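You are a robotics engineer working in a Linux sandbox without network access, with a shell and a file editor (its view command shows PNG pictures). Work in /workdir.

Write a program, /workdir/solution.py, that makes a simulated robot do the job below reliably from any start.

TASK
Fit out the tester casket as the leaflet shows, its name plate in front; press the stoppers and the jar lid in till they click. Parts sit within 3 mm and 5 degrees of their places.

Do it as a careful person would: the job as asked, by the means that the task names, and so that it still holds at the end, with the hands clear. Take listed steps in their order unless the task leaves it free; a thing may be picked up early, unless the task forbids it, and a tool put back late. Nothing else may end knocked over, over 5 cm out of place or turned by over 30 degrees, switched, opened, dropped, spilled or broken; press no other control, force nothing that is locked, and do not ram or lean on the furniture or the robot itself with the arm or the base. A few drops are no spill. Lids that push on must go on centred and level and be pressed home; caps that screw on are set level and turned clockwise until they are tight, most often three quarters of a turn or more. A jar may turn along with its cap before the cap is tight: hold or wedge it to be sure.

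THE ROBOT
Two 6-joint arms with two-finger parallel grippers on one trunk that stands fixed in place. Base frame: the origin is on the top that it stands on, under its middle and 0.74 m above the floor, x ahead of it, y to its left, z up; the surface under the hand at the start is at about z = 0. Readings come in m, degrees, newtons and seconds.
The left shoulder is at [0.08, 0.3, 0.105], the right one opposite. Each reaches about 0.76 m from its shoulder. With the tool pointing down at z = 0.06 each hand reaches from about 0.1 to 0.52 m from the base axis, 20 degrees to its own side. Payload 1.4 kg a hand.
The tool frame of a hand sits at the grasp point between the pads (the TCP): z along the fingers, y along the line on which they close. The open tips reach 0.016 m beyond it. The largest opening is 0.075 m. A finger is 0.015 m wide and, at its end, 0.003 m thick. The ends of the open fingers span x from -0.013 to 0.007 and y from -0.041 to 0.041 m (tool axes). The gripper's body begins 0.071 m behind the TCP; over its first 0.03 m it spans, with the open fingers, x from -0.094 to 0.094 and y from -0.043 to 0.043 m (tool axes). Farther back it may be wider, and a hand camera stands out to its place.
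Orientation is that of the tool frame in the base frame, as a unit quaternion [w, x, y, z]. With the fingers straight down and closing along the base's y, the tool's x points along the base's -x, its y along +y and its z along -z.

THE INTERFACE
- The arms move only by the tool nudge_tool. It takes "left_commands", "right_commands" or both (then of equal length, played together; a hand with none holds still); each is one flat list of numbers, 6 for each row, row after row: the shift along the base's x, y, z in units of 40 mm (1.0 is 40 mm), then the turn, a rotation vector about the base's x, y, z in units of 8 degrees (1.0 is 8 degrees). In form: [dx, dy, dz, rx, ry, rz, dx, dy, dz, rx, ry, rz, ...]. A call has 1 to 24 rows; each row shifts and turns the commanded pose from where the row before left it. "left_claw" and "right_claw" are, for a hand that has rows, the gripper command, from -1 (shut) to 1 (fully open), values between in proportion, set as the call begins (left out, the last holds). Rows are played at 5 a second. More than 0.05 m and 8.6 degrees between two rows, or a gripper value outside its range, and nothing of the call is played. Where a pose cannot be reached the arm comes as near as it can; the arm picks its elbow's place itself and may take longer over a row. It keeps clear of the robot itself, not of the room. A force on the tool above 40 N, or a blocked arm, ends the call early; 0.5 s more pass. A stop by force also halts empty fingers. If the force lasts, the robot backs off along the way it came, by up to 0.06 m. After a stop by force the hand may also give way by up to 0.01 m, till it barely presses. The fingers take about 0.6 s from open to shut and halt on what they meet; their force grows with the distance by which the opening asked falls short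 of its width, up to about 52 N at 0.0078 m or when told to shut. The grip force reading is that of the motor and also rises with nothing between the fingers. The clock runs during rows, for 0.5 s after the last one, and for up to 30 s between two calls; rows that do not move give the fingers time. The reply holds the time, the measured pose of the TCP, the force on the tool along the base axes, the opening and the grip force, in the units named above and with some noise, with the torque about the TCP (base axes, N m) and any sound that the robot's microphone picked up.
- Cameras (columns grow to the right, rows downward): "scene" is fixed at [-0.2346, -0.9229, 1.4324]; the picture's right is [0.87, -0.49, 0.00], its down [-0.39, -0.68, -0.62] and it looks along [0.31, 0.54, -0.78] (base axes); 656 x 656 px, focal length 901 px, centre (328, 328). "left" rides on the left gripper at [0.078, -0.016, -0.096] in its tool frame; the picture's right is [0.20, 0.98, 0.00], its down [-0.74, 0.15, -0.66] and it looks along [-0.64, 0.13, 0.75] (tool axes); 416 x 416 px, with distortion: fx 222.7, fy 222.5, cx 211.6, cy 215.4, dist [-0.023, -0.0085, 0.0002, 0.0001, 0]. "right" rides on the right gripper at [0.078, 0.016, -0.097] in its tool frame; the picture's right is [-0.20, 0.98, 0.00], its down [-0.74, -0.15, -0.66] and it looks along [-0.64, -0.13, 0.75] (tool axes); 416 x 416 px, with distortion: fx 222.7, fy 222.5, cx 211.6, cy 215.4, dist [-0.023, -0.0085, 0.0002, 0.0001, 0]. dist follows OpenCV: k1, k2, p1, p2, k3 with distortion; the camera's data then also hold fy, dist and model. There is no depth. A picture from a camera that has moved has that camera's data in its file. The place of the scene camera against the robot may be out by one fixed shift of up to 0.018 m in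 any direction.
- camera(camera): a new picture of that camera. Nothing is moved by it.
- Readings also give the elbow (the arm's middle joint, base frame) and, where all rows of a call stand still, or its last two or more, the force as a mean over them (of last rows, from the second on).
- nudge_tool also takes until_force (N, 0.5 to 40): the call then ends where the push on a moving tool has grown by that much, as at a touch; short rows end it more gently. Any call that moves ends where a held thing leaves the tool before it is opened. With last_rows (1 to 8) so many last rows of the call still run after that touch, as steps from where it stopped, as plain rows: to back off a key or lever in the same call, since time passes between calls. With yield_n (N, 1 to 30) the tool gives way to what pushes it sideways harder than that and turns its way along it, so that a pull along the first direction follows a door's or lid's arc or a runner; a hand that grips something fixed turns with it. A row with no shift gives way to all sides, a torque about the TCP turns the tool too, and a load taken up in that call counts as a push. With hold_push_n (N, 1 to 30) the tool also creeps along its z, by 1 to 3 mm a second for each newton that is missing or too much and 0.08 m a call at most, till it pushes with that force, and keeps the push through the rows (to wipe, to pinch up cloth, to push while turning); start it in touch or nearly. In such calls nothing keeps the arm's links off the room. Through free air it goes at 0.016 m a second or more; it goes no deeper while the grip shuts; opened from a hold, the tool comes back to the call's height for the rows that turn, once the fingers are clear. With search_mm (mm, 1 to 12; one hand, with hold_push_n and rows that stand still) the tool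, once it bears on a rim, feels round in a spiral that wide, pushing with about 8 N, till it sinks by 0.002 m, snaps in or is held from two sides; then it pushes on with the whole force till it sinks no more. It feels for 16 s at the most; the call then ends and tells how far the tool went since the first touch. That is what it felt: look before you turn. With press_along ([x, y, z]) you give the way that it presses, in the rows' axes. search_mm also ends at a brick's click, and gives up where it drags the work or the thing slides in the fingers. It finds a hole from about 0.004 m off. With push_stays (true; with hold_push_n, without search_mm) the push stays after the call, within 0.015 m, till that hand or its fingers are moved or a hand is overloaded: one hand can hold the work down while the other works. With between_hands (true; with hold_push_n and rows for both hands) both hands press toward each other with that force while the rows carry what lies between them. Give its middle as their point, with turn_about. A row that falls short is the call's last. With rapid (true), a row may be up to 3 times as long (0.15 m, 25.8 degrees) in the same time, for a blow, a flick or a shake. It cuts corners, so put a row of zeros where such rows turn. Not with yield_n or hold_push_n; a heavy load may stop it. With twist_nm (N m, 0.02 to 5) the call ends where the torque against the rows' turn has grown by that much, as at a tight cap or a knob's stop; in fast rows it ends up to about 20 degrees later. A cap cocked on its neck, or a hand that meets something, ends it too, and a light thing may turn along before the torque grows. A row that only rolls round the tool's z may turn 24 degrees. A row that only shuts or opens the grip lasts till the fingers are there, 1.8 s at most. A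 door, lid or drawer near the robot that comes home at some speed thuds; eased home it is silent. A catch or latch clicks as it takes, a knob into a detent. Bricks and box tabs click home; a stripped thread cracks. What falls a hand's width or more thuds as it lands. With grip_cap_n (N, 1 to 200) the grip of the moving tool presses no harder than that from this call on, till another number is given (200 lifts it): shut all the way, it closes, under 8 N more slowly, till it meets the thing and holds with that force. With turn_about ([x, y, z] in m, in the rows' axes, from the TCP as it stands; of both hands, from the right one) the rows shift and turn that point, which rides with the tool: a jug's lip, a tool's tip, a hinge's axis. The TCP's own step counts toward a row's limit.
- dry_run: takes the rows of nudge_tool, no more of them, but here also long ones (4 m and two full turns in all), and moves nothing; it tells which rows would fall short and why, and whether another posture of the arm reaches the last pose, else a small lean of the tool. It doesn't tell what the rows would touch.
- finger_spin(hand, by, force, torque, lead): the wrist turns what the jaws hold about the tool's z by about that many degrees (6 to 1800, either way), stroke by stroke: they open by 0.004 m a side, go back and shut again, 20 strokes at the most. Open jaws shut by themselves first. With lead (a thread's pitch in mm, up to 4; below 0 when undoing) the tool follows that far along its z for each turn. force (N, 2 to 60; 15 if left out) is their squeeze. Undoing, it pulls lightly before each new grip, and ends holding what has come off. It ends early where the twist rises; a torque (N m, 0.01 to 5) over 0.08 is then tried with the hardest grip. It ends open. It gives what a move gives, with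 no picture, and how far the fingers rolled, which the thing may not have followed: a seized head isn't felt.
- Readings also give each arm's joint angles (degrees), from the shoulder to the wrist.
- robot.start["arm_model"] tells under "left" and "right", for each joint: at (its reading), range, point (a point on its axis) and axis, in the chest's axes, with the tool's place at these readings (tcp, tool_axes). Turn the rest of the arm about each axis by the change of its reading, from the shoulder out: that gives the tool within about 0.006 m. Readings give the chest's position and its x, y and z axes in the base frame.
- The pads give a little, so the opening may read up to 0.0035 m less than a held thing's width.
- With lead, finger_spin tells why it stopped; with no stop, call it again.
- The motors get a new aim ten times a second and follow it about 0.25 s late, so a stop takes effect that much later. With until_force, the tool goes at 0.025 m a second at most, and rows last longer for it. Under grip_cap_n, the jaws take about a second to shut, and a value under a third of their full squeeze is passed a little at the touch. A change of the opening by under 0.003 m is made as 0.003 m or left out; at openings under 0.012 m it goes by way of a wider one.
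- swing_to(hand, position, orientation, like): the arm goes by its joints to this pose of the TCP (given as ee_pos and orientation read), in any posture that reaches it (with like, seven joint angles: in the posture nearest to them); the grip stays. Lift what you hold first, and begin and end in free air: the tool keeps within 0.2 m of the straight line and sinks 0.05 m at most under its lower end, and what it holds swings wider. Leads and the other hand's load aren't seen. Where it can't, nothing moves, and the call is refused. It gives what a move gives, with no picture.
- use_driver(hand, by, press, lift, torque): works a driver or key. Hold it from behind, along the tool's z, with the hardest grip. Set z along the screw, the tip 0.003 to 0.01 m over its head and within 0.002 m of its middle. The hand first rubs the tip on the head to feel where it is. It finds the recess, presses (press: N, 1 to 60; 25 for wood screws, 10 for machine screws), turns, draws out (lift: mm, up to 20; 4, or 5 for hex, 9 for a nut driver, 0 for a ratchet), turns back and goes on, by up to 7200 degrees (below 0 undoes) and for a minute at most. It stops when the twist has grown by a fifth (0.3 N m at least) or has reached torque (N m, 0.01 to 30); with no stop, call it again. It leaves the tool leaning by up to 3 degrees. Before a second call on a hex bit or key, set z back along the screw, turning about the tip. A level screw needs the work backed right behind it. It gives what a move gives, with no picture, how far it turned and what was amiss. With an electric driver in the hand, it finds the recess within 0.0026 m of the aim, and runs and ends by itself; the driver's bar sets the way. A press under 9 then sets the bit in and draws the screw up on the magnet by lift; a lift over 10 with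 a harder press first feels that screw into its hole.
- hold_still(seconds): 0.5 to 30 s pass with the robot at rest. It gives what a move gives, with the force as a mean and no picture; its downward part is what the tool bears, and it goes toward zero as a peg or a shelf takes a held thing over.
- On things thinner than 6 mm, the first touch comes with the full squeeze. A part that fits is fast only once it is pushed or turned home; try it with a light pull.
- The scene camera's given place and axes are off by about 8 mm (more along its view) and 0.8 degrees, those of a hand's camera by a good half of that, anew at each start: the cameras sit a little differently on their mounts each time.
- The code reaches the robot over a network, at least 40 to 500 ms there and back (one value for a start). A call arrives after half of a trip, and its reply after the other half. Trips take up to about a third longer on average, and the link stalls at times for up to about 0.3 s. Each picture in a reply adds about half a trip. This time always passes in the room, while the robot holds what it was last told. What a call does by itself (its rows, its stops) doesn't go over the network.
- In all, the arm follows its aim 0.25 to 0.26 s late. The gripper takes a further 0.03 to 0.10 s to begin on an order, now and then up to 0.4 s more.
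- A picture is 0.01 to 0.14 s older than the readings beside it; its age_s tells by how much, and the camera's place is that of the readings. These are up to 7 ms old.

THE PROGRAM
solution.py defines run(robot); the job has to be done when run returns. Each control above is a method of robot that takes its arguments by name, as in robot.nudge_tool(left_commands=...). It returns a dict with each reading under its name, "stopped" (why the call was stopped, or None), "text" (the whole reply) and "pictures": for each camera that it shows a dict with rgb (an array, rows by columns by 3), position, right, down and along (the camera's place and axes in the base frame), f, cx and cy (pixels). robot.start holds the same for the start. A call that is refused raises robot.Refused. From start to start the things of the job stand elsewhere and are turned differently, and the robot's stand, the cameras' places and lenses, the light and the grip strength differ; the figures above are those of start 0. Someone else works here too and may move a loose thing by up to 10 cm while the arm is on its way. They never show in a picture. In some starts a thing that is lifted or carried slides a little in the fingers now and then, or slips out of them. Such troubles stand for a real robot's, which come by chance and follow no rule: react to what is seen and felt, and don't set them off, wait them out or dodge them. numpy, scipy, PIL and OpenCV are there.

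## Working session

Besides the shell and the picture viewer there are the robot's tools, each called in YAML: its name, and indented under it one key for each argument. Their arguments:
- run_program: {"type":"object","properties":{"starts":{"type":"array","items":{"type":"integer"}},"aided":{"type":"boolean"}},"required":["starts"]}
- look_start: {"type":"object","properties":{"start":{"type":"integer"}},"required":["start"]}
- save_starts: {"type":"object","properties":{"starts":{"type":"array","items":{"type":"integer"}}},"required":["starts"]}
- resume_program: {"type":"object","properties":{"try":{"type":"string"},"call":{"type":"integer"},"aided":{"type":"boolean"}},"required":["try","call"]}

Start 0 reads:
time_s: 0.0
left_ee_pos: [0.3974, 0.2957, 0.1264]
left_orientation: [-0.002, -0.001, 1.0, -0.003]
left_ft_force: [-0.2, -1.2, -0.7]
left_wrist_torque: [-0.01, 0.03, 0.0]
left_grip_width: 0.075
left_grasp_force: 0.1
left_joint angles: [0.5, 24.9, 0.0, 73.9, 81.5, 89.6, 0.5]
left_elbow: [0.1911, 0.2988, 0.3449]
right_ee_pos: [0.3947, -0.2956, 0.1291]
right_orientation: [-0.01, 0.0, 1.0, 0.004]
right_ft_force: [-0.9, 0.5, -0.6]
right_wrist_torque: [0.01, 0.0, 0.0]
right_grip_width: 0.075
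right_grasp_force: 0.1
right_joint angles: [0.5, 25.2, 0.0, 73.0, 82.9, 89.5, 0.4]
right_elbow: [0.1919, -0.2989, 0.344]
chest position: [-0.0, 0.0001, 0.1049]
chest axes: [[1.0, 0.0, 0.0], [0.0, 1.0, 0.0], [0.0, 0.0, 1.0]]
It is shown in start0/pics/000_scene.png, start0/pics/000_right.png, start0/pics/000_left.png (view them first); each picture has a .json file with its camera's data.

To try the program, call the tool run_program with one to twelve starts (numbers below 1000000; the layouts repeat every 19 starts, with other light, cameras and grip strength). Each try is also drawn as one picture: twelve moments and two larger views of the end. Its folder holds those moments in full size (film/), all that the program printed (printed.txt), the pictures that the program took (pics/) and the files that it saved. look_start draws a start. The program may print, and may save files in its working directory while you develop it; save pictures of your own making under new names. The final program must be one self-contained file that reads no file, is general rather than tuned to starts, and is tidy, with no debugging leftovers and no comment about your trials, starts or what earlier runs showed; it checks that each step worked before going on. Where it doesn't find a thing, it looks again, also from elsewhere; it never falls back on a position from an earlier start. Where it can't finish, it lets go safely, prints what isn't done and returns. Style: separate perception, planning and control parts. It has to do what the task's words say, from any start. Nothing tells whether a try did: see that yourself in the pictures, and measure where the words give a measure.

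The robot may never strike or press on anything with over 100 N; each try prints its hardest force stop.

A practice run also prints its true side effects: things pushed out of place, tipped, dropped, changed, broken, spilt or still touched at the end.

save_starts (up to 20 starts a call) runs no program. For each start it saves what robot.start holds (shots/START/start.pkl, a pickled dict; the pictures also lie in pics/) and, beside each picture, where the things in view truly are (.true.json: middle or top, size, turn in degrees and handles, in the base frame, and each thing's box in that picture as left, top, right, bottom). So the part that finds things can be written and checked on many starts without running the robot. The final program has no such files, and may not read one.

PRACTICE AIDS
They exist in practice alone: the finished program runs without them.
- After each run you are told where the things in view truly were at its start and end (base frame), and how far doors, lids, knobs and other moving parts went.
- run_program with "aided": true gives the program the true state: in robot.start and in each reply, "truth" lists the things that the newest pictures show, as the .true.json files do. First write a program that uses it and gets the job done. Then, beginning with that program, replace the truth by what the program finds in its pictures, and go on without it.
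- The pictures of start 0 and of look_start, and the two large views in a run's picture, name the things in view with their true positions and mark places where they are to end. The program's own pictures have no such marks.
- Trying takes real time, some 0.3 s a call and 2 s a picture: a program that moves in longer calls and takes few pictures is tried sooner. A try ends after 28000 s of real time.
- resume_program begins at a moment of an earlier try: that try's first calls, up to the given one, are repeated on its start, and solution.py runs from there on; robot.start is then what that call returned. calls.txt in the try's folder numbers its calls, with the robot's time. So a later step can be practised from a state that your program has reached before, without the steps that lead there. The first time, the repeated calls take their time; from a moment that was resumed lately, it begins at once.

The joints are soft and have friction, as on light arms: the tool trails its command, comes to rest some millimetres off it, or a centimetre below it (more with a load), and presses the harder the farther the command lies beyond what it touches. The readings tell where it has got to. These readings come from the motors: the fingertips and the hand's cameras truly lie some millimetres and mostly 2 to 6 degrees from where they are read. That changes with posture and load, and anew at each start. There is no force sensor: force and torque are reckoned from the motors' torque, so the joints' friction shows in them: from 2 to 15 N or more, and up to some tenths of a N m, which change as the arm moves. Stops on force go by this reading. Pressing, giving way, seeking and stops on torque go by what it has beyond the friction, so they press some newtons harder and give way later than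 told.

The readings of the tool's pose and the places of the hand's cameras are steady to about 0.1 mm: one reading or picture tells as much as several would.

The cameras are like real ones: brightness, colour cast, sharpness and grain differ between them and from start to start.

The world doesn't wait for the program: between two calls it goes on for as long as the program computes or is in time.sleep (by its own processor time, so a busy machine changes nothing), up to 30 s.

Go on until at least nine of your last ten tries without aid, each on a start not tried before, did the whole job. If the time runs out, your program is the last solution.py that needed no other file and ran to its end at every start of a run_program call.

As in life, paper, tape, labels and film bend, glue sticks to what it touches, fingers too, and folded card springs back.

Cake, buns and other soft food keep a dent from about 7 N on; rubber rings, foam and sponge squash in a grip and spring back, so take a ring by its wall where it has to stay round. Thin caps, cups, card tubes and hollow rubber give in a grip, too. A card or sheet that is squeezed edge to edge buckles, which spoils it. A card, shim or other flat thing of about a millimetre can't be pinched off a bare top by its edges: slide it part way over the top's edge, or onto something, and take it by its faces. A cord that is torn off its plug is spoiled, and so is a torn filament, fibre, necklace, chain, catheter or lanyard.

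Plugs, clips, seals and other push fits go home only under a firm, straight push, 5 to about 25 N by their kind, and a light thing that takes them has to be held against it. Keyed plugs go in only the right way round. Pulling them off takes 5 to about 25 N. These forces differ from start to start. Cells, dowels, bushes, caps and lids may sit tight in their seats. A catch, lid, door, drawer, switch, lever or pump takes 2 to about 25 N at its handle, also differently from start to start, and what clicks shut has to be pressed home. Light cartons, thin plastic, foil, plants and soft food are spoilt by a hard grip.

```bash
cd /workdir; ls -laR . | head -50; cat start0/pics/*.json; nproc; free -g; python3 -c "import numpy, scipy, cv2, PIL; print(numpy.__version__, scipy.__version__, cv2.__version__, PIL.__version__)"; python3 --version
```

```text
.:
total 16
drwxr-xr-x  4 agent agent 4096 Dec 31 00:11 .
drwxr-xr-x 22 root  root  4096 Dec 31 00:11 ..
drwxr-xr-x  2 agent agent 4096 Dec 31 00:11 pics
drwxr-xr-x  3 agent agent 4096 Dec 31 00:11 start0

./pics:
total 8
drwxr-xr-x 2 agent agent 4096 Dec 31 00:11 .
drwxr-xr-x 4 agent agent 4096 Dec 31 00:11 ..

./start0:
total 12
drwxr-xr-x 3 agent agent 4096 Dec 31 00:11 .
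drwxr-xr-x 4 agent agent 4096 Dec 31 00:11 ..
drwxr-xr-x 2 agent agent 4096 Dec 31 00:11 pics

./start0/pics:
total 980
drwxr-xr-x 2 agent agent   4096 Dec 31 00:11 .
drwxr-xr-x 3 agent agent   4096 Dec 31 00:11 ..
-rw-r--r-- 1 agent agent    277 Jan  1  1970 000_left.json
-rw-r--r-- 1 agent agent 223599 Jan  1  1970 000_left.png
-rw-r--r-- 1 agent agent    277 Jan  1  1970 000_right.json
-rw-r--r-- 1 agent agent 204652 Jan  1  1970 000_right.png
-rw-r--r-- 1 agent agent    198 Jan  1  1970 000_scene.json
-rw-r--r-- 1 agent agent 550031 Jan  1  1970 000_scene.png
{"position": [0.3198, 0.2808, 0.2234], "right": [-0.2031, 0.9791, -0.0056], "down": [0.7408, 0.1574, 0.6531], "along": [0.6403, 0.1285, -0.7572], "f": 222.7, "cx": 211.6, "cy": 215.4, "fy": 222.5, "dist": [-0.023, -0.0085, 0.0002, 0.0001, 0], "model": "radial", "age_s": 0.037}{"position": [0.3179, -0.2805, 0.2277], "right": [0.2036, 0.9791, 0.0042], "down": [0.7504, -0.1588, 0.6417], "along": [0.6289, -0.1274, -0.767], "f": 222.7, "cx": 211.6, "cy": 215.4, "fy": 222.5, "dist": [-0.023, -0.0085, 0.0002, 0.0001, 0], "model": "radial", "age_s": 0.036}{"position": [-0.2346, -0.9229, 1.4324], "right": [0.8706, -0.492, 0.0], "down": [-0.3858, -0.6826, -0.6207], "along": [0.3054, 0.5404, -0.784], "f": 901.2, "cx": 328.0, "cy": 328.0, "age_s": 0.065}2
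               total        used        free      shared  buff/cache   available
Mem:               3           0           3           0           0           3
Swap:              0           0           0
2.3.5 1.16.1 4.12.0 12.3.0
Python 3.13.15
```

View /workdir/start0/pics/000_scene.png

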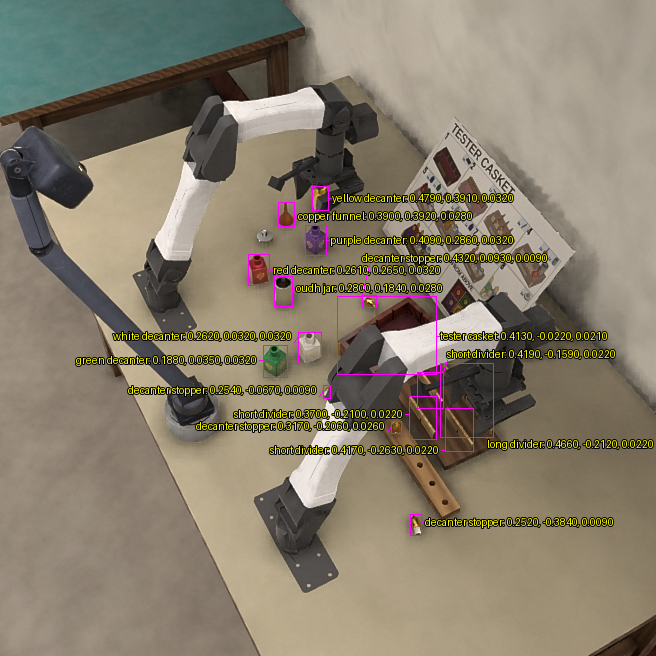

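View /workdir/start0/pics/000_right.png

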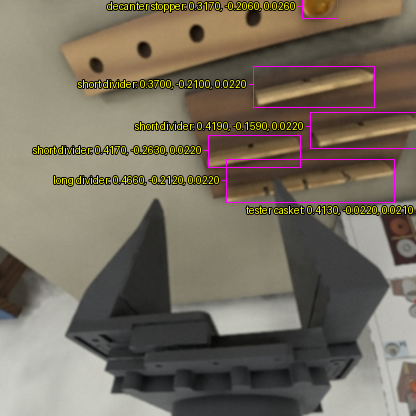

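View /workdir/start0/pics/000_left.png

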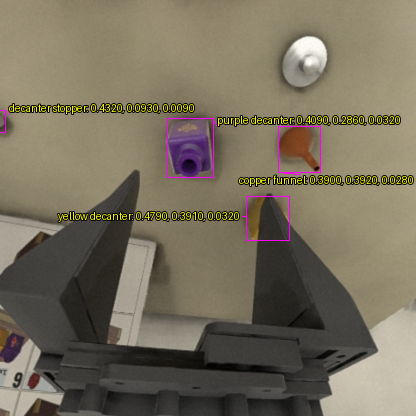

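save_starts:
  starts: [0,1,2,3,4,5,6,7,8,9,10,11,12,13,14,15,16,17,18]

```text
shots/0: start.pkl, pics/000_scene.true.json, pics/000_right.true.json, pics/000_left.true.json
shots/1: start.pkl, pics/000_scene.true.json, pics/000_right.true.json, pics/000_left.true.json
shots/2: start.pkl, pics/000_scene.true.json, pics/000_right.true.json, pics/000_left.true.json
shots/3: start.pkl, pics/000_scene.true.json, pics/000_right.true.json, pics/000_left.true.json
shots/4: start.pkl, pics/000_scene.true.json, pics/000_right.true.json, pics/000_left.true.json
shots/5: start.pkl, pics/000_scene.true.json, pics/000_right.true.json, pics/000_left.true.json
shots/6: start.pkl, pics/000_scene.true.json, pics/000_right.true.json, pics/000_left.true.json
shots/7: start.pkl, pics/000_scene.true.json, pics/000_right.true.json, pics/000_left.true.json
shots/8: start.pkl, pics/000_scene.true.json, pics/000_right.true.json, pics/000_left.true.json
shots/9: start.pkl, pics/000_scene.true.json, pics/000_right.true.json, pics/000_left.true.json
shots/10: start.pkl, pics/000_scene.true.json, pics/000_right.true.json, pics/000_left.true.json
shots/11: start.pkl, pics/000_scene.true.json, pics/000_right.true.json, pics/000_left.true.json
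shots/12: start.pkl, pics/000_scene.true.json, pics/000_right.true.json, pics/000_left.true.json
shots/13: start.pkl, pics/000_scene.true.json, pics/000_right.true.json, pics/000_left.true.json
shots/14: start.pkl, pics/000_scene.true.json, pics/000_right.true.json, pics/000_left.true.json
shots/15: start.pkl, pics/000_scene.true.json, pics/000_right.true.json, pics/000_left.true.json
shots/16: start.pkl, pics/000_scene.true.json, pics/000_right.true.json, pics/000_left.true.json
shots/17: start.pkl, pics/000_scene.true.json, pics/000_right.true.json, pics/000_left.true.json
shots/18: start.pkl, pics/000_scene.true.json, pics/000_right.true.json, pics/000_left.true.json
```

look_start:
  start: 1

```text
time_s: 0.0
left_ee_pos: [0.3983, 0.2949, 0.1164]
left_orientation: [-0.001, 0.0, 1.0, -0.004]
left_ft_force: [-0.2, -0.4, -0.8]
left_wrist_torque: [0.0, -0.04, 0.0]
left_grip_width: 0.075
left_grasp_force: 0.0
left_joint angles: [0.5, 24.8, 0.0, 76.2, 79.0, 89.5, 0.6]
left_elbow: [0.1909, 0.2988, 0.345]
right_ee_pos: [0.3966, -0.2957, 0.1241]
right_orientation: [-0.009, 0.001, 1.0, 0.004]
right_ft_force: [-0.7, -0.6, -0.5]
right_wrist_torque: [0.02, -0.03, -0.03]
right_grip_width: 0.075
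right_grasp_force: 0.1
right_joint angles: [0.5, 25.5, 0.0, 73.7, 81.9, 89.6, 0.6]
right_elbow: [0.1941, -0.2992, 0.343]
chest position: [-0.0001, -0.0001, 0.105]
chest axes: [[1.0, 0.0, 0.0], [0.0, 1.0, 0.0], [0.0, 0.0, 1.0]]
pictures: runs/002_start1/pics/000_scene.png, runs/002_start1/pics/000_right.png, runs/002_start1/pics/000_left.png
```

```bash
cd /workdir; ls -R shots/0 runs; cat shots/0/pics/000_scene.true.json | python3 -m json.tool --compact; echo; cat shots/0/pics/000_right.true.json; echo; python3 -c "
import pickle,pprint
d=pickle.load(open('shots/0/start.pkl','rb'))
for k,v in d.items():
    if k=='pictures':
        for c,p in v.items():
            print(c,{a:(b if a!='rgb' else b.shape) for a,b in p.items()})
    else: print(k,repr(v))
"
```

```text
runs:
002_start1

runs/002_start1:
pics

runs/002_start1/pics:
000_left.json
000_left.png
000_right.json
000_right.png
000_scene.json
000_scene.png

shots/0:
pics
start.pkl

shots/0/pics:
000_left.json
000_left.png
000_left.true.json
000_right.json
000_right.png
000_right.true.json
000_scene.json
000_scene.png
000_scene.true.json
{"time_s":0.0,"things":[{"name":"tester casket","centre":[0.413,-0.022,0.021],"size":[0.186,0.102,0.041],"yaw":-170.0,"tilt":0,"foot_top_z":[0.0,0.041],"box":[337,296,436,374]},{"name":"long divider","centre":[0.466,-0.212,0.022],"size":[0.171,0.004,0.03],"yaw":-91.0,"tilt":0,"foot_top_z":[0.007,0.037],"box":[440,363,493,437]},{"name":"short divider","centre":[0.419,-0.159,0.022],"size":[0.087,0.004,0.03],"yaw":-91.0,"tilt":0,"foot_top_z":[0.007,0.037],"box":[417,372,443,408]},{"name":"short divider","centre":[0.417,-0.263,0.022],"size":[0.087,0.004,0.03],"yaw":-91.0,"tilt":0,"foot_top_z":[0.007,0.037],"box":[445,408,473,451]},{"name":"short divider","centre":[0.37,-0.21,0.022],"size":[0.087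,0.004,0.03],"yaw":-91.0,"tilt":0,"foot_top_z":[0.007,0.037],"box":[409,396,436,439]},{"name":"red decanter","centre":[0.261,0.265,0.032],"size":[0.035,0.035,0.063],"yaw":171.0,"tilt":0,"foot_top_z":[0.0,0.063],"box":[248,254,269,285]},{"name":"green decanter","centre":[0.188,0.035,0.032],"size":[0.035,0.035,0.063],"yaw":-65.0,"tilt":0,"foot_top_z":[0.0,0.063],"box":[263,345,287,377]},{"name":"purple decanter","centre":[0.409,0.286,0.032],"size":[0.035,0.035,0.063],"yaw":20.0,"tilt":0,"foot_top_z":[0.0,0.063],"box":[305,225,326,255]},{"name":"yellow decanter","centre":[0.479,0.391,0.032],"size":[0.035,0.035,0.063],"yaw":-11.0,"tilt":0,"foot_top_z":[0.0,0.063],"box":[312,186,328,210]},{"name":"white decanter","centre":[0.262,0.032,0.032],"size":[0.035,0.035,0.063],"yaw":-180.0,"tilt":0,"foot_top_z":[0.0,0.063],"box":[298,332,321,363]},{"name":"oudh jar","centre":[0.28,0.184,0.028],"size":[0.035,0.035,0.056],"yaw":-172.0,"tilt":0,"foot_top_z":[0.0,0.056],"box":[274,276,292,306]},{"name":"copper funnel","centre":[0.39,0.392,0.028],"size":[0.035,0.035,0.056],"yaw":-13.0,"tilt":0,"foot_top_z":[0.0,0.056],"box":[278,202,294,226]},{"name":"decanter stopper","centre":[0.432,0.093,0.009],"size":[0.018,0.018,0.034],"yaw":104.0,"tilt":90,"foot_top_z":[0.0,0.018],"box":[362,295,376,307]},{"name":"decanter stopper","centre":[0.252,-0.384,0.009],"size":[0.018,0.018,0.034],"yaw":-109.0,"tilt":90,"foot_top_z":[0.0,0.018],"box":[410,514,421,535]},{"name":"decanter stopper","centre":[0.317,-0.206,0.026],"size":[0.018,0.018,0.034],"yaw":70.0,"tilt":0,"foot_top_z":[0.009,0.043],"box":[391,421,401,433]},{"name":"decanter stopper","centre":[0.254,-0.067,0.009],"size":[0.018,0.018,0.034],"yaw":-157.0,"tilt":90,"foot_top_z":[0.0,0.018],"box":[323,385,330,398]}]}

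{"time_s": 0.0, "things": [{"name": "tester casket", "centre": [0.413, -0.022, 0.021], "size": [0.186, 0.102, 0.041], "yaw": -170.0, "tilt": 0, "foot_top_z": [0.0, 0.041], "box": [423, 114, 442, 192]}, {"name": "long divider", "centre": [0.466, -0.212, 0.022], "size": [0.171, 0.004, 0.03], "yaw": -91.0, "tilt": 0, "foot_top_z": [0.007, 0.037], "box": [226, 159, 394, 202]}, {"name": "short divider", "centre": [0.419, -0.159, 0.022], "size": [0.087, 0.004, 0.03], "yaw": -91.0, "tilt": 0, "foot_top_z": [0.007, 0.037], "box": [310, 112, 423, 148]}, {"name": "short divider", "centre": [0.417, -0.263, 0.022], "size": [0.087, 0.004, 0.03], "yaw": -91.0, "tilt": 0, "foot_top_z": [0.007, 0.037], "box": [208, 135, 300, 167]}, {"name": "short divider", "centre": [0.37, -0.21, 0.022], "size": [0.087, 0.004, 0.03], "yaw": -91.0, "tilt": 0, "foot_top_z": [0.007, 0.037], "box": [253, 66, 374, 107]}, {"name": "red decanter", "centre": [0.261, 0.265, 0.032], "size": [0.035, 0.035, 0.063], "yaw": 171.0, "tilt": 0, "foot_top_z": [0.0, 0.063]}, {"name": "green decanter", "centre": [0.188, 0.035, 0.032], "size": [0.035, 0.035, 0.063], "yaw": -65.0, "tilt": 0, "foot_top_z": [0.0, 0.063]}, {"name": "purple decanter", "centre": [0.409, 0.286, 0.032], "size": [0.035, 0.035, 0.063], "yaw": 20.0, "tilt": 0, "foot_top_z": [0.0, 0.063]}, {"name": "yellow decanter", "centre": [0.479, 0.391, 0.032], "size": [0.035, 0.035, 0.063], "yaw": -11.0, "tilt": 0, "foot_top_z": [0.0, 0.063]}, {"name": "white decanter", "centre": [0.262, 0.032, 0.032], "size": [0.035, 0.035, 0.063], "yaw": -180.0, "tilt": 0, "foot_top_z": [0.0, 0.063]}, {"name": "oudh jar", "centre": [0.28, 0.184, 0.028], "size": [0.035, 0.035, 0.056], "yaw": -172.0, "tilt": 0, "foot_top_z": [0.0, 0.056]}, {"name": "copper funnel", "centre": [0.39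, 0.392, 0.028], "size": [0.035, 0.035, 0.056], "yaw": -13.0, "tilt": 0, "foot_top_z": [0.0, 0.056]}, {"name": "decanter stopper", "centre": [0.432, 0.093, 0.009], "size": [0.018, 0.018, 0.034], "yaw": 104.0, "tilt": 90, "foot_top_z": [0.0, 0.018]}, {"name": "decanter stopper", "centre": [0.252, -0.384, 0.009], "size": [0.018, 0.018, 0.034], "yaw": -109.0, "tilt": 90, "foot_top_z": [0.0, 0.018]}, {"name": "decanter stopper", "centre": [0.317, -0.206, 0.026], "size": [0.018, 0.018, 0.034], "yaw": 70.0, "tilt": 0, "foot_top_z": [0.009, 0.043], "box": [302, -13, 337, 18]}, {"name": "decanter stopper", "centre": [0.254, -0.067, 0.009], "size": [0.018, 0.018, 0.034], "yaw": -157.0, "tilt": 90, "foot_top_z": [0.0, 0.018]}]}
stopped None
text 'time_s: 0.0\nleft_ee_pos: [0.3974, 0.2957, 0.1264]\nleft_orientation: [-0.002, -0.001, 1.0, -0.003]\nleft_ft_force: [-0.2, -1.2, -0.7]\nleft_wrist_torque: [-0.01, 0.03, 0.0]\nleft_grip_width: 0.075\nleft_grasp_force: 0.1\nleft_joint angles: [0.5, 24.9, 0.0, 73.9, 81.5, 89.6, 0.5]\nleft_elbow: [0.1911, 0.2988, 0.3449]\nright_ee_pos: [0.3947, -0.2956, 0.1291]\nright_orientation: [-0.01, 0.0, 1.0, 0.004]\nright_ft_force: [-0.9, 0.5, -0.6]\nright_wrist_torque: [0.01, 0.0, 0.0]\nright_grip_width: 0.075\nright_grasp_force: 0.1\nright_joint angles: [0.5, 25.2, 0.0, 73.0, 82.9, 89.5, 0.4]\nright_elbow: [0.1919, -0.2989, 0.344]\nchest position: [-0.0, 0.0001, 0.1049]\nchest axes: [[1.0, 0.0, 0.0], [0.0, 1.0, 0.0], [0.0, 0.0, 1.0]]'
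time_s 0.0
left_ee_pos [0.3974, 0.2957, 0.1264]
left_orientation [-0.002, -0.001, 1.0, -0.003]
left_ft_force [-0.2, -1.2, -0.7]
left_wrist_torque [-0.01, 0.03, 0.0]
left_grip_width 0.075
left_grasp_force 0.1
left_joint angles [0.5, 24.9, 0.0, 73.9, 81.5, 89.6, 0.5]
left_elbow [0.1911, 0.2988, 0.3449]
right_ee_pos [0.3947, -0.2956, 0.1291]
right_orientation [-0.01, 0.0, 1.0, 0.004]
right_ft_force [-0.9, 0.5, -0.6]
right_wrist_torque [0.01, 0.0, 0.0]
right_grip_width 0.075
right_grasp_force 0.1
right_joint angles [0.5, 25.2, 0.0, 73.0, 82.9, 89.5, 0.4]
right_elbow [0.1919, -0.2989, 0.344]
chest position [-0.0, 0.0001, 0.1049]
chest axes [[1.0, 0.0, 0.0], [0.0, 1.0, 0.0], [0.0, 0.0, 1.0]]
scene {'position': array([-0.2346, -0.9229,  1.4324]), 'right': array([ 0.8706, -0.492 ,  0.    ]), 'down': array([-0.3858, -0.6826, -0.6207]), 'along': array([ 0.3054,  0.5404, -0.784 ]), 'f': 901.2, 'cx': 328.0, 'cy': 328.0, 'age_s': 0.065, 'rgb': (656, 656, 3)}
right {'position': array([ 0.3179, -0.2805,  0.2277]), 'right': array([0.2036, 0.9791, 0.0042]), 'down': array([ 0.7504, -0.1588,  0.6417]), 'along': array([ 0.6289, -0.1274, -0.767 ]), 'f': 222.7, 'cx': 211.6, 'cy': 215.4, 'fy': 222.5, 'dist': array([-0.023 , -0.0085,  0.0002,  0.0001,  0.    ]), 'model': 'radial', 'age_s': 0.036, 'rgb': (416, 416, 3)}
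left {'position': array([0.3198, 0.2808, 0.2234]), 'right': array([-0.2031,  0.9791, -0.0056]), 'down': array([0.7408, 0.1574, 0.6531]), 'along': array([ 0.6403,  0.1285, -0.7572]), 'f': 222.7, 'cx': 211.6, 'cy': 215.4, 'fy': 222.5, 'dist': array([-0.023 , -0.0085,  0.0002,  0.0001,  0.    ]), 'model': 'radial', 'age_s': 0.037, 'rgb': (416, 416, 3)}
arm_model {'left': {'at': [0.46, 24.89, 0.0, 73.87, 81.47, 89.6, 0.54], 'range': [[-148.0, 173.0], [-88.0, 118.0], [0.0, 0.0], [2.0, 175.0], [-88.0, 88.0], [2.0, 178.0], [-118.0, 118.0]], 'point': [[0.06, 0.3, -0.0409], [0.08, 0.2998, 0.0], [0.08, 0.2998, 0.0], [0.1911, 0.2989, 0.2395], [0.4424, 0.2969, 0.2615], [0.4816, 0.2966, 0.1873], [0.4419, 0.2967, 0.1522]], 'axis': [[0.0, 0.0, -1.0], [0.008, 1.0, 0.0], [0.0, 0.0, 0.0], [0.008, 1.0, 0.0], [0.008, 1.0, 0.0], [1.0, -0.008, -0.004], [0.0041, 0.007, 1.0]], 'slides': [False, False, False, False, False, False, False], 'tcp': [0.3974, 0.2957, 0.0214], 'tool_axes': [[-1.0, -0.0014, 0.0041], [-0.0014, 1.0, -0.007], [-0.0041, -0.007, -1.0]]}, 'right': {'at': [0.46, 25.18, 0.0, 72.99, 82.93, 89.54, 0.43], 'range': [[-148.0, 173.0], [-88.0, 118.0], [0.0, 0.0], [2.0, 175.0], [-88.0, 88.0], [2.0, 178.0], [-118.0, 118.0]], 'point': [[0.06, -0.3, -0.0409], [0.08, -0.2998, 0.0], [0.08, -0.2998, 0.0], [0.1923, -0.2989, 0.239], [0.4433, -0.2969, 0.2635], [0.4814, -0.2966, 0.1888], [0.4413, -0.2966, 0.1543]], 'axis': [[0.0, 0.0, 1.0], [-0.0081, 1.0, 0.0], [0.0, 0.0, 0.0], [-0.0081, 1.0, 0.0], [-0.0081, 1.0, 0.0], [-0.9998, -0.0081, 0.0191], [-0.0191, 0.0078, -0.9998]], 'slides': [False, False, False, False, False, False, False], 'tcp': [0.3948, -0.2956, 0.0241], 'tool_axes': [[-0.9998, -0.0007, 0.0191], [-0.0005, 1.0, 0.0078], [-0.0191, 0.0078, -0.9998]]}}
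```

View /workdir/runs/002_start1/pics/000_scene.png

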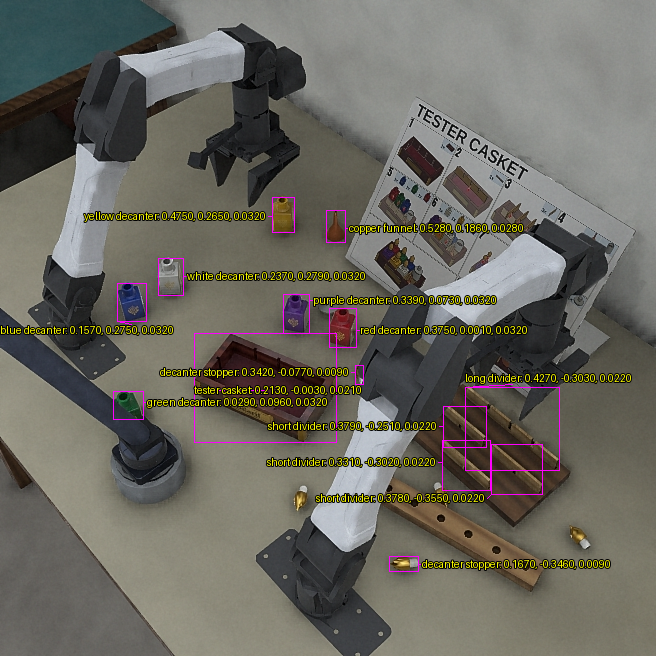

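```bash
cd /workdir; mkdir -p v; python3 -c "
from PIL import Image
import numpy as np
for g in range(5):
    W=Image.new('RGB',(1312,1312))
    for i in range(4):
        s=g*4+i
        if s>18: break
        W.paste(Image.open(f'shots/{s}/pics/000_scene.png'),((i%2)*656,(i//2)*656))
    W.save(f'v/m{g}.png')
"
python3 -c "
import json
for s in range(19):
    print('---',s, open(f'shots/{s}/pics/000_scene.json').read()[:170])
    seen={}
    for c in ['scene','left','right']:
        for t in json.load(open(f'shots/{s}/pics/000_{c}.true.json'))['things']:
            seen[(t['name'],tuple(t['centre']))]=t
    print('; '.join(f\"{t['name'].replace('decanter','d').replace('divider','dv').replace('tester ','')} {t['centre'][0]:.2f},{t['centre'][1]:.2f} {t['yaw']:.0f}{'L' if t['tilt']>20 else ''}\" for t in seen.values()))
"
```

```text
--- 0 {"position": [-0.2346, -0.9229, 1.4324], "right": [0.8706, -0.492, 0.0], "down": [-0.3858, -0.6826, -0.6207], "along": [0.3054, 0.5404, -0.784], "f": 901.2, "cx": 328.0, 
casket 0.41,-0.02 -170; long dv 0.47,-0.21 -91; short dv 0.42,-0.16 -91; short dv 0.42,-0.26 -91; short dv 0.37,-0.21 -91; red d 0.26,0.27 171; green d 0.19,0.04 -65; purple d 0.41,0.29 20; yellow d 0.48,0.39 -11; white d 0.26,0.03 -180; oudh jar 0.28,0.18 -172; copper funnel 0.39,0.39 -13; d stopper 0.43,0.09 104L; d stopper 0.25,-0.38 -109L; d stopper 0.32,-0.21 70; d stopper 0.25,-0.07 -157L
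--- 1 {"position": [-0.257, -0.6891, 1.1268], "right": [0.7424, -0.6699, 0.0], "down": [-0.513, -0.5685, -0.6431], "along": [0.4308, 0.4774, -0.7658], "f": 901.2, "cx": 328.0, 
casket 0.21,-0.00 -70; long dv 0.43,-0.30 -91; short dv 0.38,-0.25 -91; short dv 0.38,-0.35 -91; short dv 0.33,-0.30 -91; red d 0.38,0.00 -59; green d 0.03,0.10 -15; blue d 0.16,0.28 -113; purple d 0.34,0.07 -56; yellow d 0.47,0.27 46; white d 0.24,0.28 -128; oudh jar 0.41,-0.07 -14; copper funnel 0.53,0.19 101; d stopper 0.34,-0.11 -179L; d stopper 0.34,-0.08 -126L; d stopper 0.17,-0.35 -39L
--- 2 {"position": [-0.3868, -1.0011, 0.8131], "right": [0.7773, -0.6291, 0.0], "down": [-0.3608, -0.4457, -0.8192], "along": [0.5154, 0.6368, -0.5734], "f": 901.2, "cx": 328.0
casket 0.30,-0.23 2; long dv 0.48,-0.41 -90; short dv 0.43,-0.36 -90; short dv 0.43,-0.46 -90; short dv 0.38,-0.41 -90; red d 0.50,0.23 59; green d 0.35,0.25 107; blue d 0.16,0.11 -57; purple d 0.28,0.08 170; yellow d 0.14,-0.11 -26; white d 0.37,0.04 -66; oudh jar 0.29,0.16 109; copper funnel 0.36,-0.07 -66; d stopper 0.23,-0.50 70L; d stopper 0.45,-0.21 -119L; d stopper 0.32,-0.45 -124L
--- 3 {"position": [-0.4515, -0.7864, 1.0105], "right": [0.6881, -0.7256, 0.0], "down": [-0.4822, -0.4573, -0.7472], "along": [0.5421, 0.5142, -0.6646], "f": 872.9, "cx": 328.0
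casket 0.38,-0.05 -35; long dv 0.48,-0.32 -92; short dv 0.43,-0.26 -92; short dv 0.43,-0.37 -92; short dv 0.39,-0.31 -92; red d 0.55,0.35 32; blue d 0.20,-0.01 -136; purple d 0.29,0.20 -165; yellow d 0.32,0.12 103; white d 0.14,0.11 -49; oudh jar 0.44,0.23 -165; copper funnel 0.23,0.18 -137; d stopper 0.55,-0.29 104L; d stopper 0.22,-0.31 -102L; d stopper 0.30,-0.52 64L; d stopper 0.42,-0.48 -152L
--- 4 {"position": [-0.2489, 0.6696, 1.1296], "right": [-0.7439, -0.6683, 0.0], "down": [-0.5025, 0.5594, -0.6592], "along": [0.4405, -0.4904, -0.752], "f": 901.2, "cx": 328.0,
casket 0.41,-0.07 17; long dv 0.47,-0.31 -90; short dv 0.42,-0.26 -90; short dv 0.42,-0.36 -90; short dv 0.38,-0.31 -90; red d 0.34,0.12 -127; green d 0.33,0.05 129; blue d 0.45,0.12 -122; purple d 0.44,0.28 51; yellow d 0.54,0.21 -43; white d 0.19,0.04 169; oudh jar 0.12,0.04 -32; d stopper 0.40,-0.18 -13L; d stopper 0.21,-0.30 156L; d stopper 0.34,-0.31 -105L; d stopper 0.28,-0.15 64L
--- 5 {"position": [-0.3198, 1.0147, 1.4927], "right": [-0.7664, -0.6423, 0.0], "down": [-0.51, 0.6085, -0.608], "along": [0.3905, -0.4659, -0.794], "f": 901.2, "cx": 328.0, "c
casket 0.41,0.10 2; long dv 0.50,-0.12 -92; short dv 0.46,-0.07 -92; short dv 0.45,-0.17 -92; short dv 0.41,-0.12 -92; red d 0.60,0.49 110; green d 0.20,0.16 -116; blue d 0.38,0.45 127; purple d 0.17,0.40 -24; yellow d 0.33,0.22 34; white d 0.29,0.49 -112; oudh jar 0.30,0.32 74; copper funnel 0.41,0.30 83; d stopper 0.38,-0.27 85L; d stopper 0.49,0.18 -113L; d stopper 0.29,-0.29 -2L
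--- 6 {"position": [0.0923, 0.3661, 0.8686], "right": [-0.8358, -0.5491, 0.0], "down": [-0.4663, 0.7097, -0.5281], "along": [0.29, -0.4414, -0.8492], "f": 610.2, "cx": 328.0, "
casket 0.38,-0.10 -80; long dv 0.47,-0.36 -85; short dv 0.42,-0.31 -85; short dv 0.43,-0.41 -85; short dv 0.38,-0.37 -85; red d 0.12,-0.07 -159; green d 0.18,-0.13 -103; blue d 0.41,0.21 -22; purple d 0.37,0.11 161; yellow d 0.28,0.08 154; white d 0.40,0.27 -74; oudh jar 0.49,0.20 86; copper funnel 0.59,0.17 -37; d stopper 0.26,-0.13 -122L; d stopper 0.18,-0.05 -53L; d stopper 0.34,-0.57 -176L
--- 7 {"position": [0.1165, 0.2386, 1.0237], "right": [-0.6738, -0.7389, 0.0], "down": [-0.6939, 0.6328, -0.3437], "along": [0.254, -0.2316, -0.9391], "f": 603.6, "cx": 328.0, 
casket 0.34,-0.00 -91; long dv 0.47,-0.29 -95; short dv 0.42,-0.23 -95; short dv 0.42,-0.34 -95; short dv 0.37,-0.28 -95; red d 0.20,-0.09 41; green d 0.23,-0.20 162; blue d 0.45,0.00 -175; purple d 0.39,0.18 161; yellow d 0.28,0.27 140; white d 0.49,0.24 47; oudh jar 0.24,0.13 -97; copper funnel 0.45,0.38 117; d stopper 0.47,-0.13 -86L; d stopper 0.23,-0.03 133L; d stopper 0.53,-0.36 84L
--- 8 {"position": [-0.0589, -0.2196, 1.3769], "right": [0.5659, -0.8245, 0.0], "down": [-0.7682, -0.5273, -0.3632], "along": [0.2994, 0.2055, -0.9317], "f": 901.2, "cx": 328.0
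casket 0.42,0.04 75; long dv 0.48,-0.18 -78; short dv 0.42,-0.14 -78; short dv 0.44,-0.24 -78; short dv 0.38,-0.20 -78; red d 0.19,0.34 -12; green d 0.27,0.05 -153; blue d 0.31,0.28 -143; purple d 0.27,0.20 50; yellow d 0.21,0.21 -90; white d 0.38,0.50 -166; oudh jar 0.42,0.31 38; copper funnel 0.58,0.28 167; d stopper 0.19,-0.21 88L; d stopper 0.25,-0.40 -60L; d stopper 0.21,0.09 -26L
--- 9 {"position": [-0.182, -0.9343, 1.4888], "right": [0.9119, -0.4105, 0.0], "down": [-0.3349, -0.744, -0.5782], "along": [0.2374, 0.5272, -0.8159], "f": 901.2, "cx": 328.0, 
casket 0.33,-0.03 3; long dv 0.47,-0.21 -90; short dv 0.42,-0.16 -90; short dv 0.42,-0.26 -90; short dv 0.38,-0.21 -90; red d 0.62,0.38 97; green d 0.39,0.18 -61; blue d 0.15,0.36 -10; purple d 0.20,0.21 -14; yellow d 0.50,0.28 171; white d 0.44,0.44 -167; oudh jar 0.31,0.25 -18; copper funnel 0.36,0.09 -20; d stopper 0.50,0.02 86L; d stopper 0.24,0.10 -36L; d stopper 0.20,0.05 -28L
--- 10 {"position": [0.1008, 0.5667, 0.9219], "right": [-0.9847, -0.1741, 0.0], "down": [-0.1426, 0.8064, -0.574], "along": [0.0999, -0.5652, -0.8189], "f": 631.1, "cx": 328.0, 
casket 0.35,-0.04 -83; long dv 0.47,-0.30 -75; short dv 0.41,-0.26 -75; short dv 0.44,-0.36 -75; short dv 0.38,-0.33 -75; red d 0.51,-0.08 71; green d 0.41,0.18 -121; blue d 0.47,0.08 -174; purple d 0.09,0.11 -81; yellow d 0.33,0.15 96; white d 0.49,-0.00 37; oudh jar 0.46,0.40 -93; copper funnel 0.53,0.29 173; d stopper 0.24,-0.27 143L; d stopper 0.28,-0.49 59L; d stopper 0.29,-0.53 150L
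--- 11 {"position": [-0.0053, -0.5764, 0.9115], "right": [0.9071, -0.4208, 0.0], "down": [-0.3506, -0.7559, -0.5529], "along": [0.2327, 0.5016, -0.8332], "f": 605.9, "cx": 328.0
casket 0.26,-0.05 -149; long dv 0.47,-0.28 -97; short dv 0.43,-0.22 -97; short dv 0.41,-0.33 -97; short dv 0.37,-0.27 -97; red d 0.51,0.28 135; green d 0.21,0.36 -45; blue d 0.06,0.07 -144; purple d 0.40,0.20 -78; yellow d 0.44,0.37 -33; white d 0.44,-0.00 -106; oudh jar 0.20,0.12 102; copper funnel 0.17,0.25 8; d stopper 0.49,-0.44 159L; d stopper 0.54,-0.37 -112L; d stopper 0.26,-0.48 -179L
--- 12 {"position": [0.1321, -0.1999, 1.0442], "right": [0.5542, -0.8324, 0.0], "down": [-0.8107, -0.5397, -0.2269], "along": [0.1889, 0.1258, -0.9739], "f": 656.8, "cx": 328.0,
casket 0.42,-0.00 -141; long dv 0.46,-0.35 -94; short dv 0.41,-0.30 -94; short dv 0.40,-0.40 -94; short dv 0.36,-0.35 -94; red d 0.27,0.02 -28; green d 0.57,0.18 126; blue d 0.18,0.26 59; purple d 0.39,0.29 92; yellow d 0.14,-0.01 1; white d 0.33,0.14 -81; oudh jar 0.20,-0.02 -148; copper funnel 0.36,0.20 -80; d stopper 0.19,-0.24 -43L; d stopper 0.53,-0.42 137L; d stopper 0.51,-0.15 -123L
--- 13 {"position": [0.0122, -0.015, 1.0817], "right": [-0.1887, -0.982, 0.0], "down": [-0.9641, 0.1853, -0.1903], "along": [0.1869, -0.0359, -0.9817], "f": 635.4, "cx": 328.0, 
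casket 0.26,-0.14 -30; long dv 0.43,-0.36 -92; short dv 0.39,-0.30 -92; short dv 0.38,-0.41 -92; short dv 0.34,-0.35 -92; red d 0.54,0.27 110; green d 0.40,0.03 -42; blue d 0.16,0.09 122; purple d 0.18,0.15 110; yellow d 0.33,0.04 37; white d 0.28,0.14 -98; oudh jar 0.52,0.17 49; copper funnel 0.34,0.22 -3; d stopper 0.17,-0.32 -21L; d stopper 0.49,-0.36 -56L; d stopper 0.23,-0.52 -174L
--- 14 {"position": [-0.1697, -0.361, 0.9284], "right": [0.8129, -0.5825, 0.0], "down": [-0.487, -0.6796, -0.5486], "along": [0.3195, 0.446, -0.8361], "f": 676.6, "cx": 328.0, "
casket 0.30,0.10 -90; long dv 0.43,-0.18 -88; short dv 0.38,-0.13 -88; short dv 0.38,-0.24 -88; short dv 0.33,-0.19 -88; red d 0.24,0.24 -42; green d 0.49,0.52 -112; purple d 0.43,0.04 -93; yellow d 0.24,0.36 -147; white d 0.12,0.15 113; oudh jar 0.42,0.15 -142; d stopper 0.18,-0.15 160L; d stopper 0.14,-0.00 92L; d stopper 0.22,0.14 121L; d stopper 0.24,-0.35 113L; d stopper 0.48,-0.16 123L
--- 15 {"position": [-0.407, -0.8567, 1.5726], "right": [0.8157, -0.5784, 0.0], "down": [-0.4775, -0.6734, -0.5644], "along": [0.3265, 0.4604, -0.8255], "f": 901.2, "cx": 328.0,
casket 0.32,-0.03 178; long dv 0.43,-0.22 -95; short dv 0.38,-0.17 -95; short dv 0.37,-0.27 -95; short dv 0.33,-0.21 -95; red d 0.24,0.40 99; green d 0.42,0.28 -54; blue d 0.34,0.29 16; purple d 0.08,0.05 49; yellow d 0.33,0.14 -136; white d 0.43,0.17 -156; oudh jar 0.44,0.09 -171; copper funnel 0.48,0.39 105; d stopper 0.16,0.05 -29L; d stopper 0.16,-0.35 -174L; d stopper 0.28,-0.45 73L
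--- 16 {"position": [-0.0737, -0.4625, 0.8896], "right": [0.7594, -0.6506, 0.0], "down": [-0.5486, -0.6403, -0.5376], "along": [0.3498, 0.4083, -0.8432], "f": 613.2, "cx": 328.0
casket 0.36,-0.09 -172; long dv 0.41,-0.39 -86; short dv 0.36,-0.34 -86; short dv 0.37,-0.44 -86; short dv 0.32,-0.39 -86; red d 0.12,0.17 173; green d 0.17,-0.08 -42; blue d 0.44,0.20 9; purple d 0.27,0.23 131; yellow d 0.42,-0.19 0; white d 0.26,0.10 -47; oudh jar 0.38,0.09 -174; copper funnel 0.43,0.30 19; d stopper 0.20,-0.01 -122L; d stopper 0.51,-0.40 52L; d stopper 0.20,-0.17 -31L
--- 17 {"position": [-0.7166, 0.9956, 0.9588], "right": [-0.6616, -0.7499, 0.0], "down": [-0.3809, 0.3361, -0.8614], "along": [0.6459, -0.5699, -0.508], "f": 901.2, "cx": 328.0,
casket 0.35,0.05 -90; long dv 0.50,-0.23 -96; short dv 0.46,-0.17 -96; short dv 0.45,-0.28 -96; short dv 0.41,-0.22 -96; red d 0.23,0.33 -76; green d 0.54,0.32 23; blue d 0.38,0.21 -159; purple d 0.31,0.21 -15; white d 0.36,0.29 164; oudh jar 0.48,0.19 -143; copper funnel 0.47,0.04 157; d stopper 0.27,-0.03 103L; d stopper 0.23,-0.04 1L; d stopper 0.19,0.04 -149L; d stopper 0.40,-0.39 20L
--- 18 {"position": [0.1368, 0.1184, 1.0486], "right": [-0.3209, -0.9471, 0.0], "down": [-0.9335, 0.3163, -0.1689], "along": [0.16, -0.0542, -0.9856], "f": 766.8, "cx": 328.0, "
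casket 0.29,0.12 15; long dv 0.47,-0.15 -96; short dv 0.42,-0.09 -96; short dv 0.41,-0.19 -96; short dv 0.37,-0.14 -96; red d 0.45,0.02 -132; green d 0.45,0.17 108; blue d 0.31,0.43 95; purple d 0.43,0.27 -107; yellow d 0.15,0.39 -81; white d 0.28,0.29 -31; oudh jar 0.21,0.24 -14; copper funnel 0.37,0.34 -56; d stopper 0.22,-0.24 52L; d stopper 0.31,-0.07 -173L; d stopper 0.54,-0.26 -39L
```

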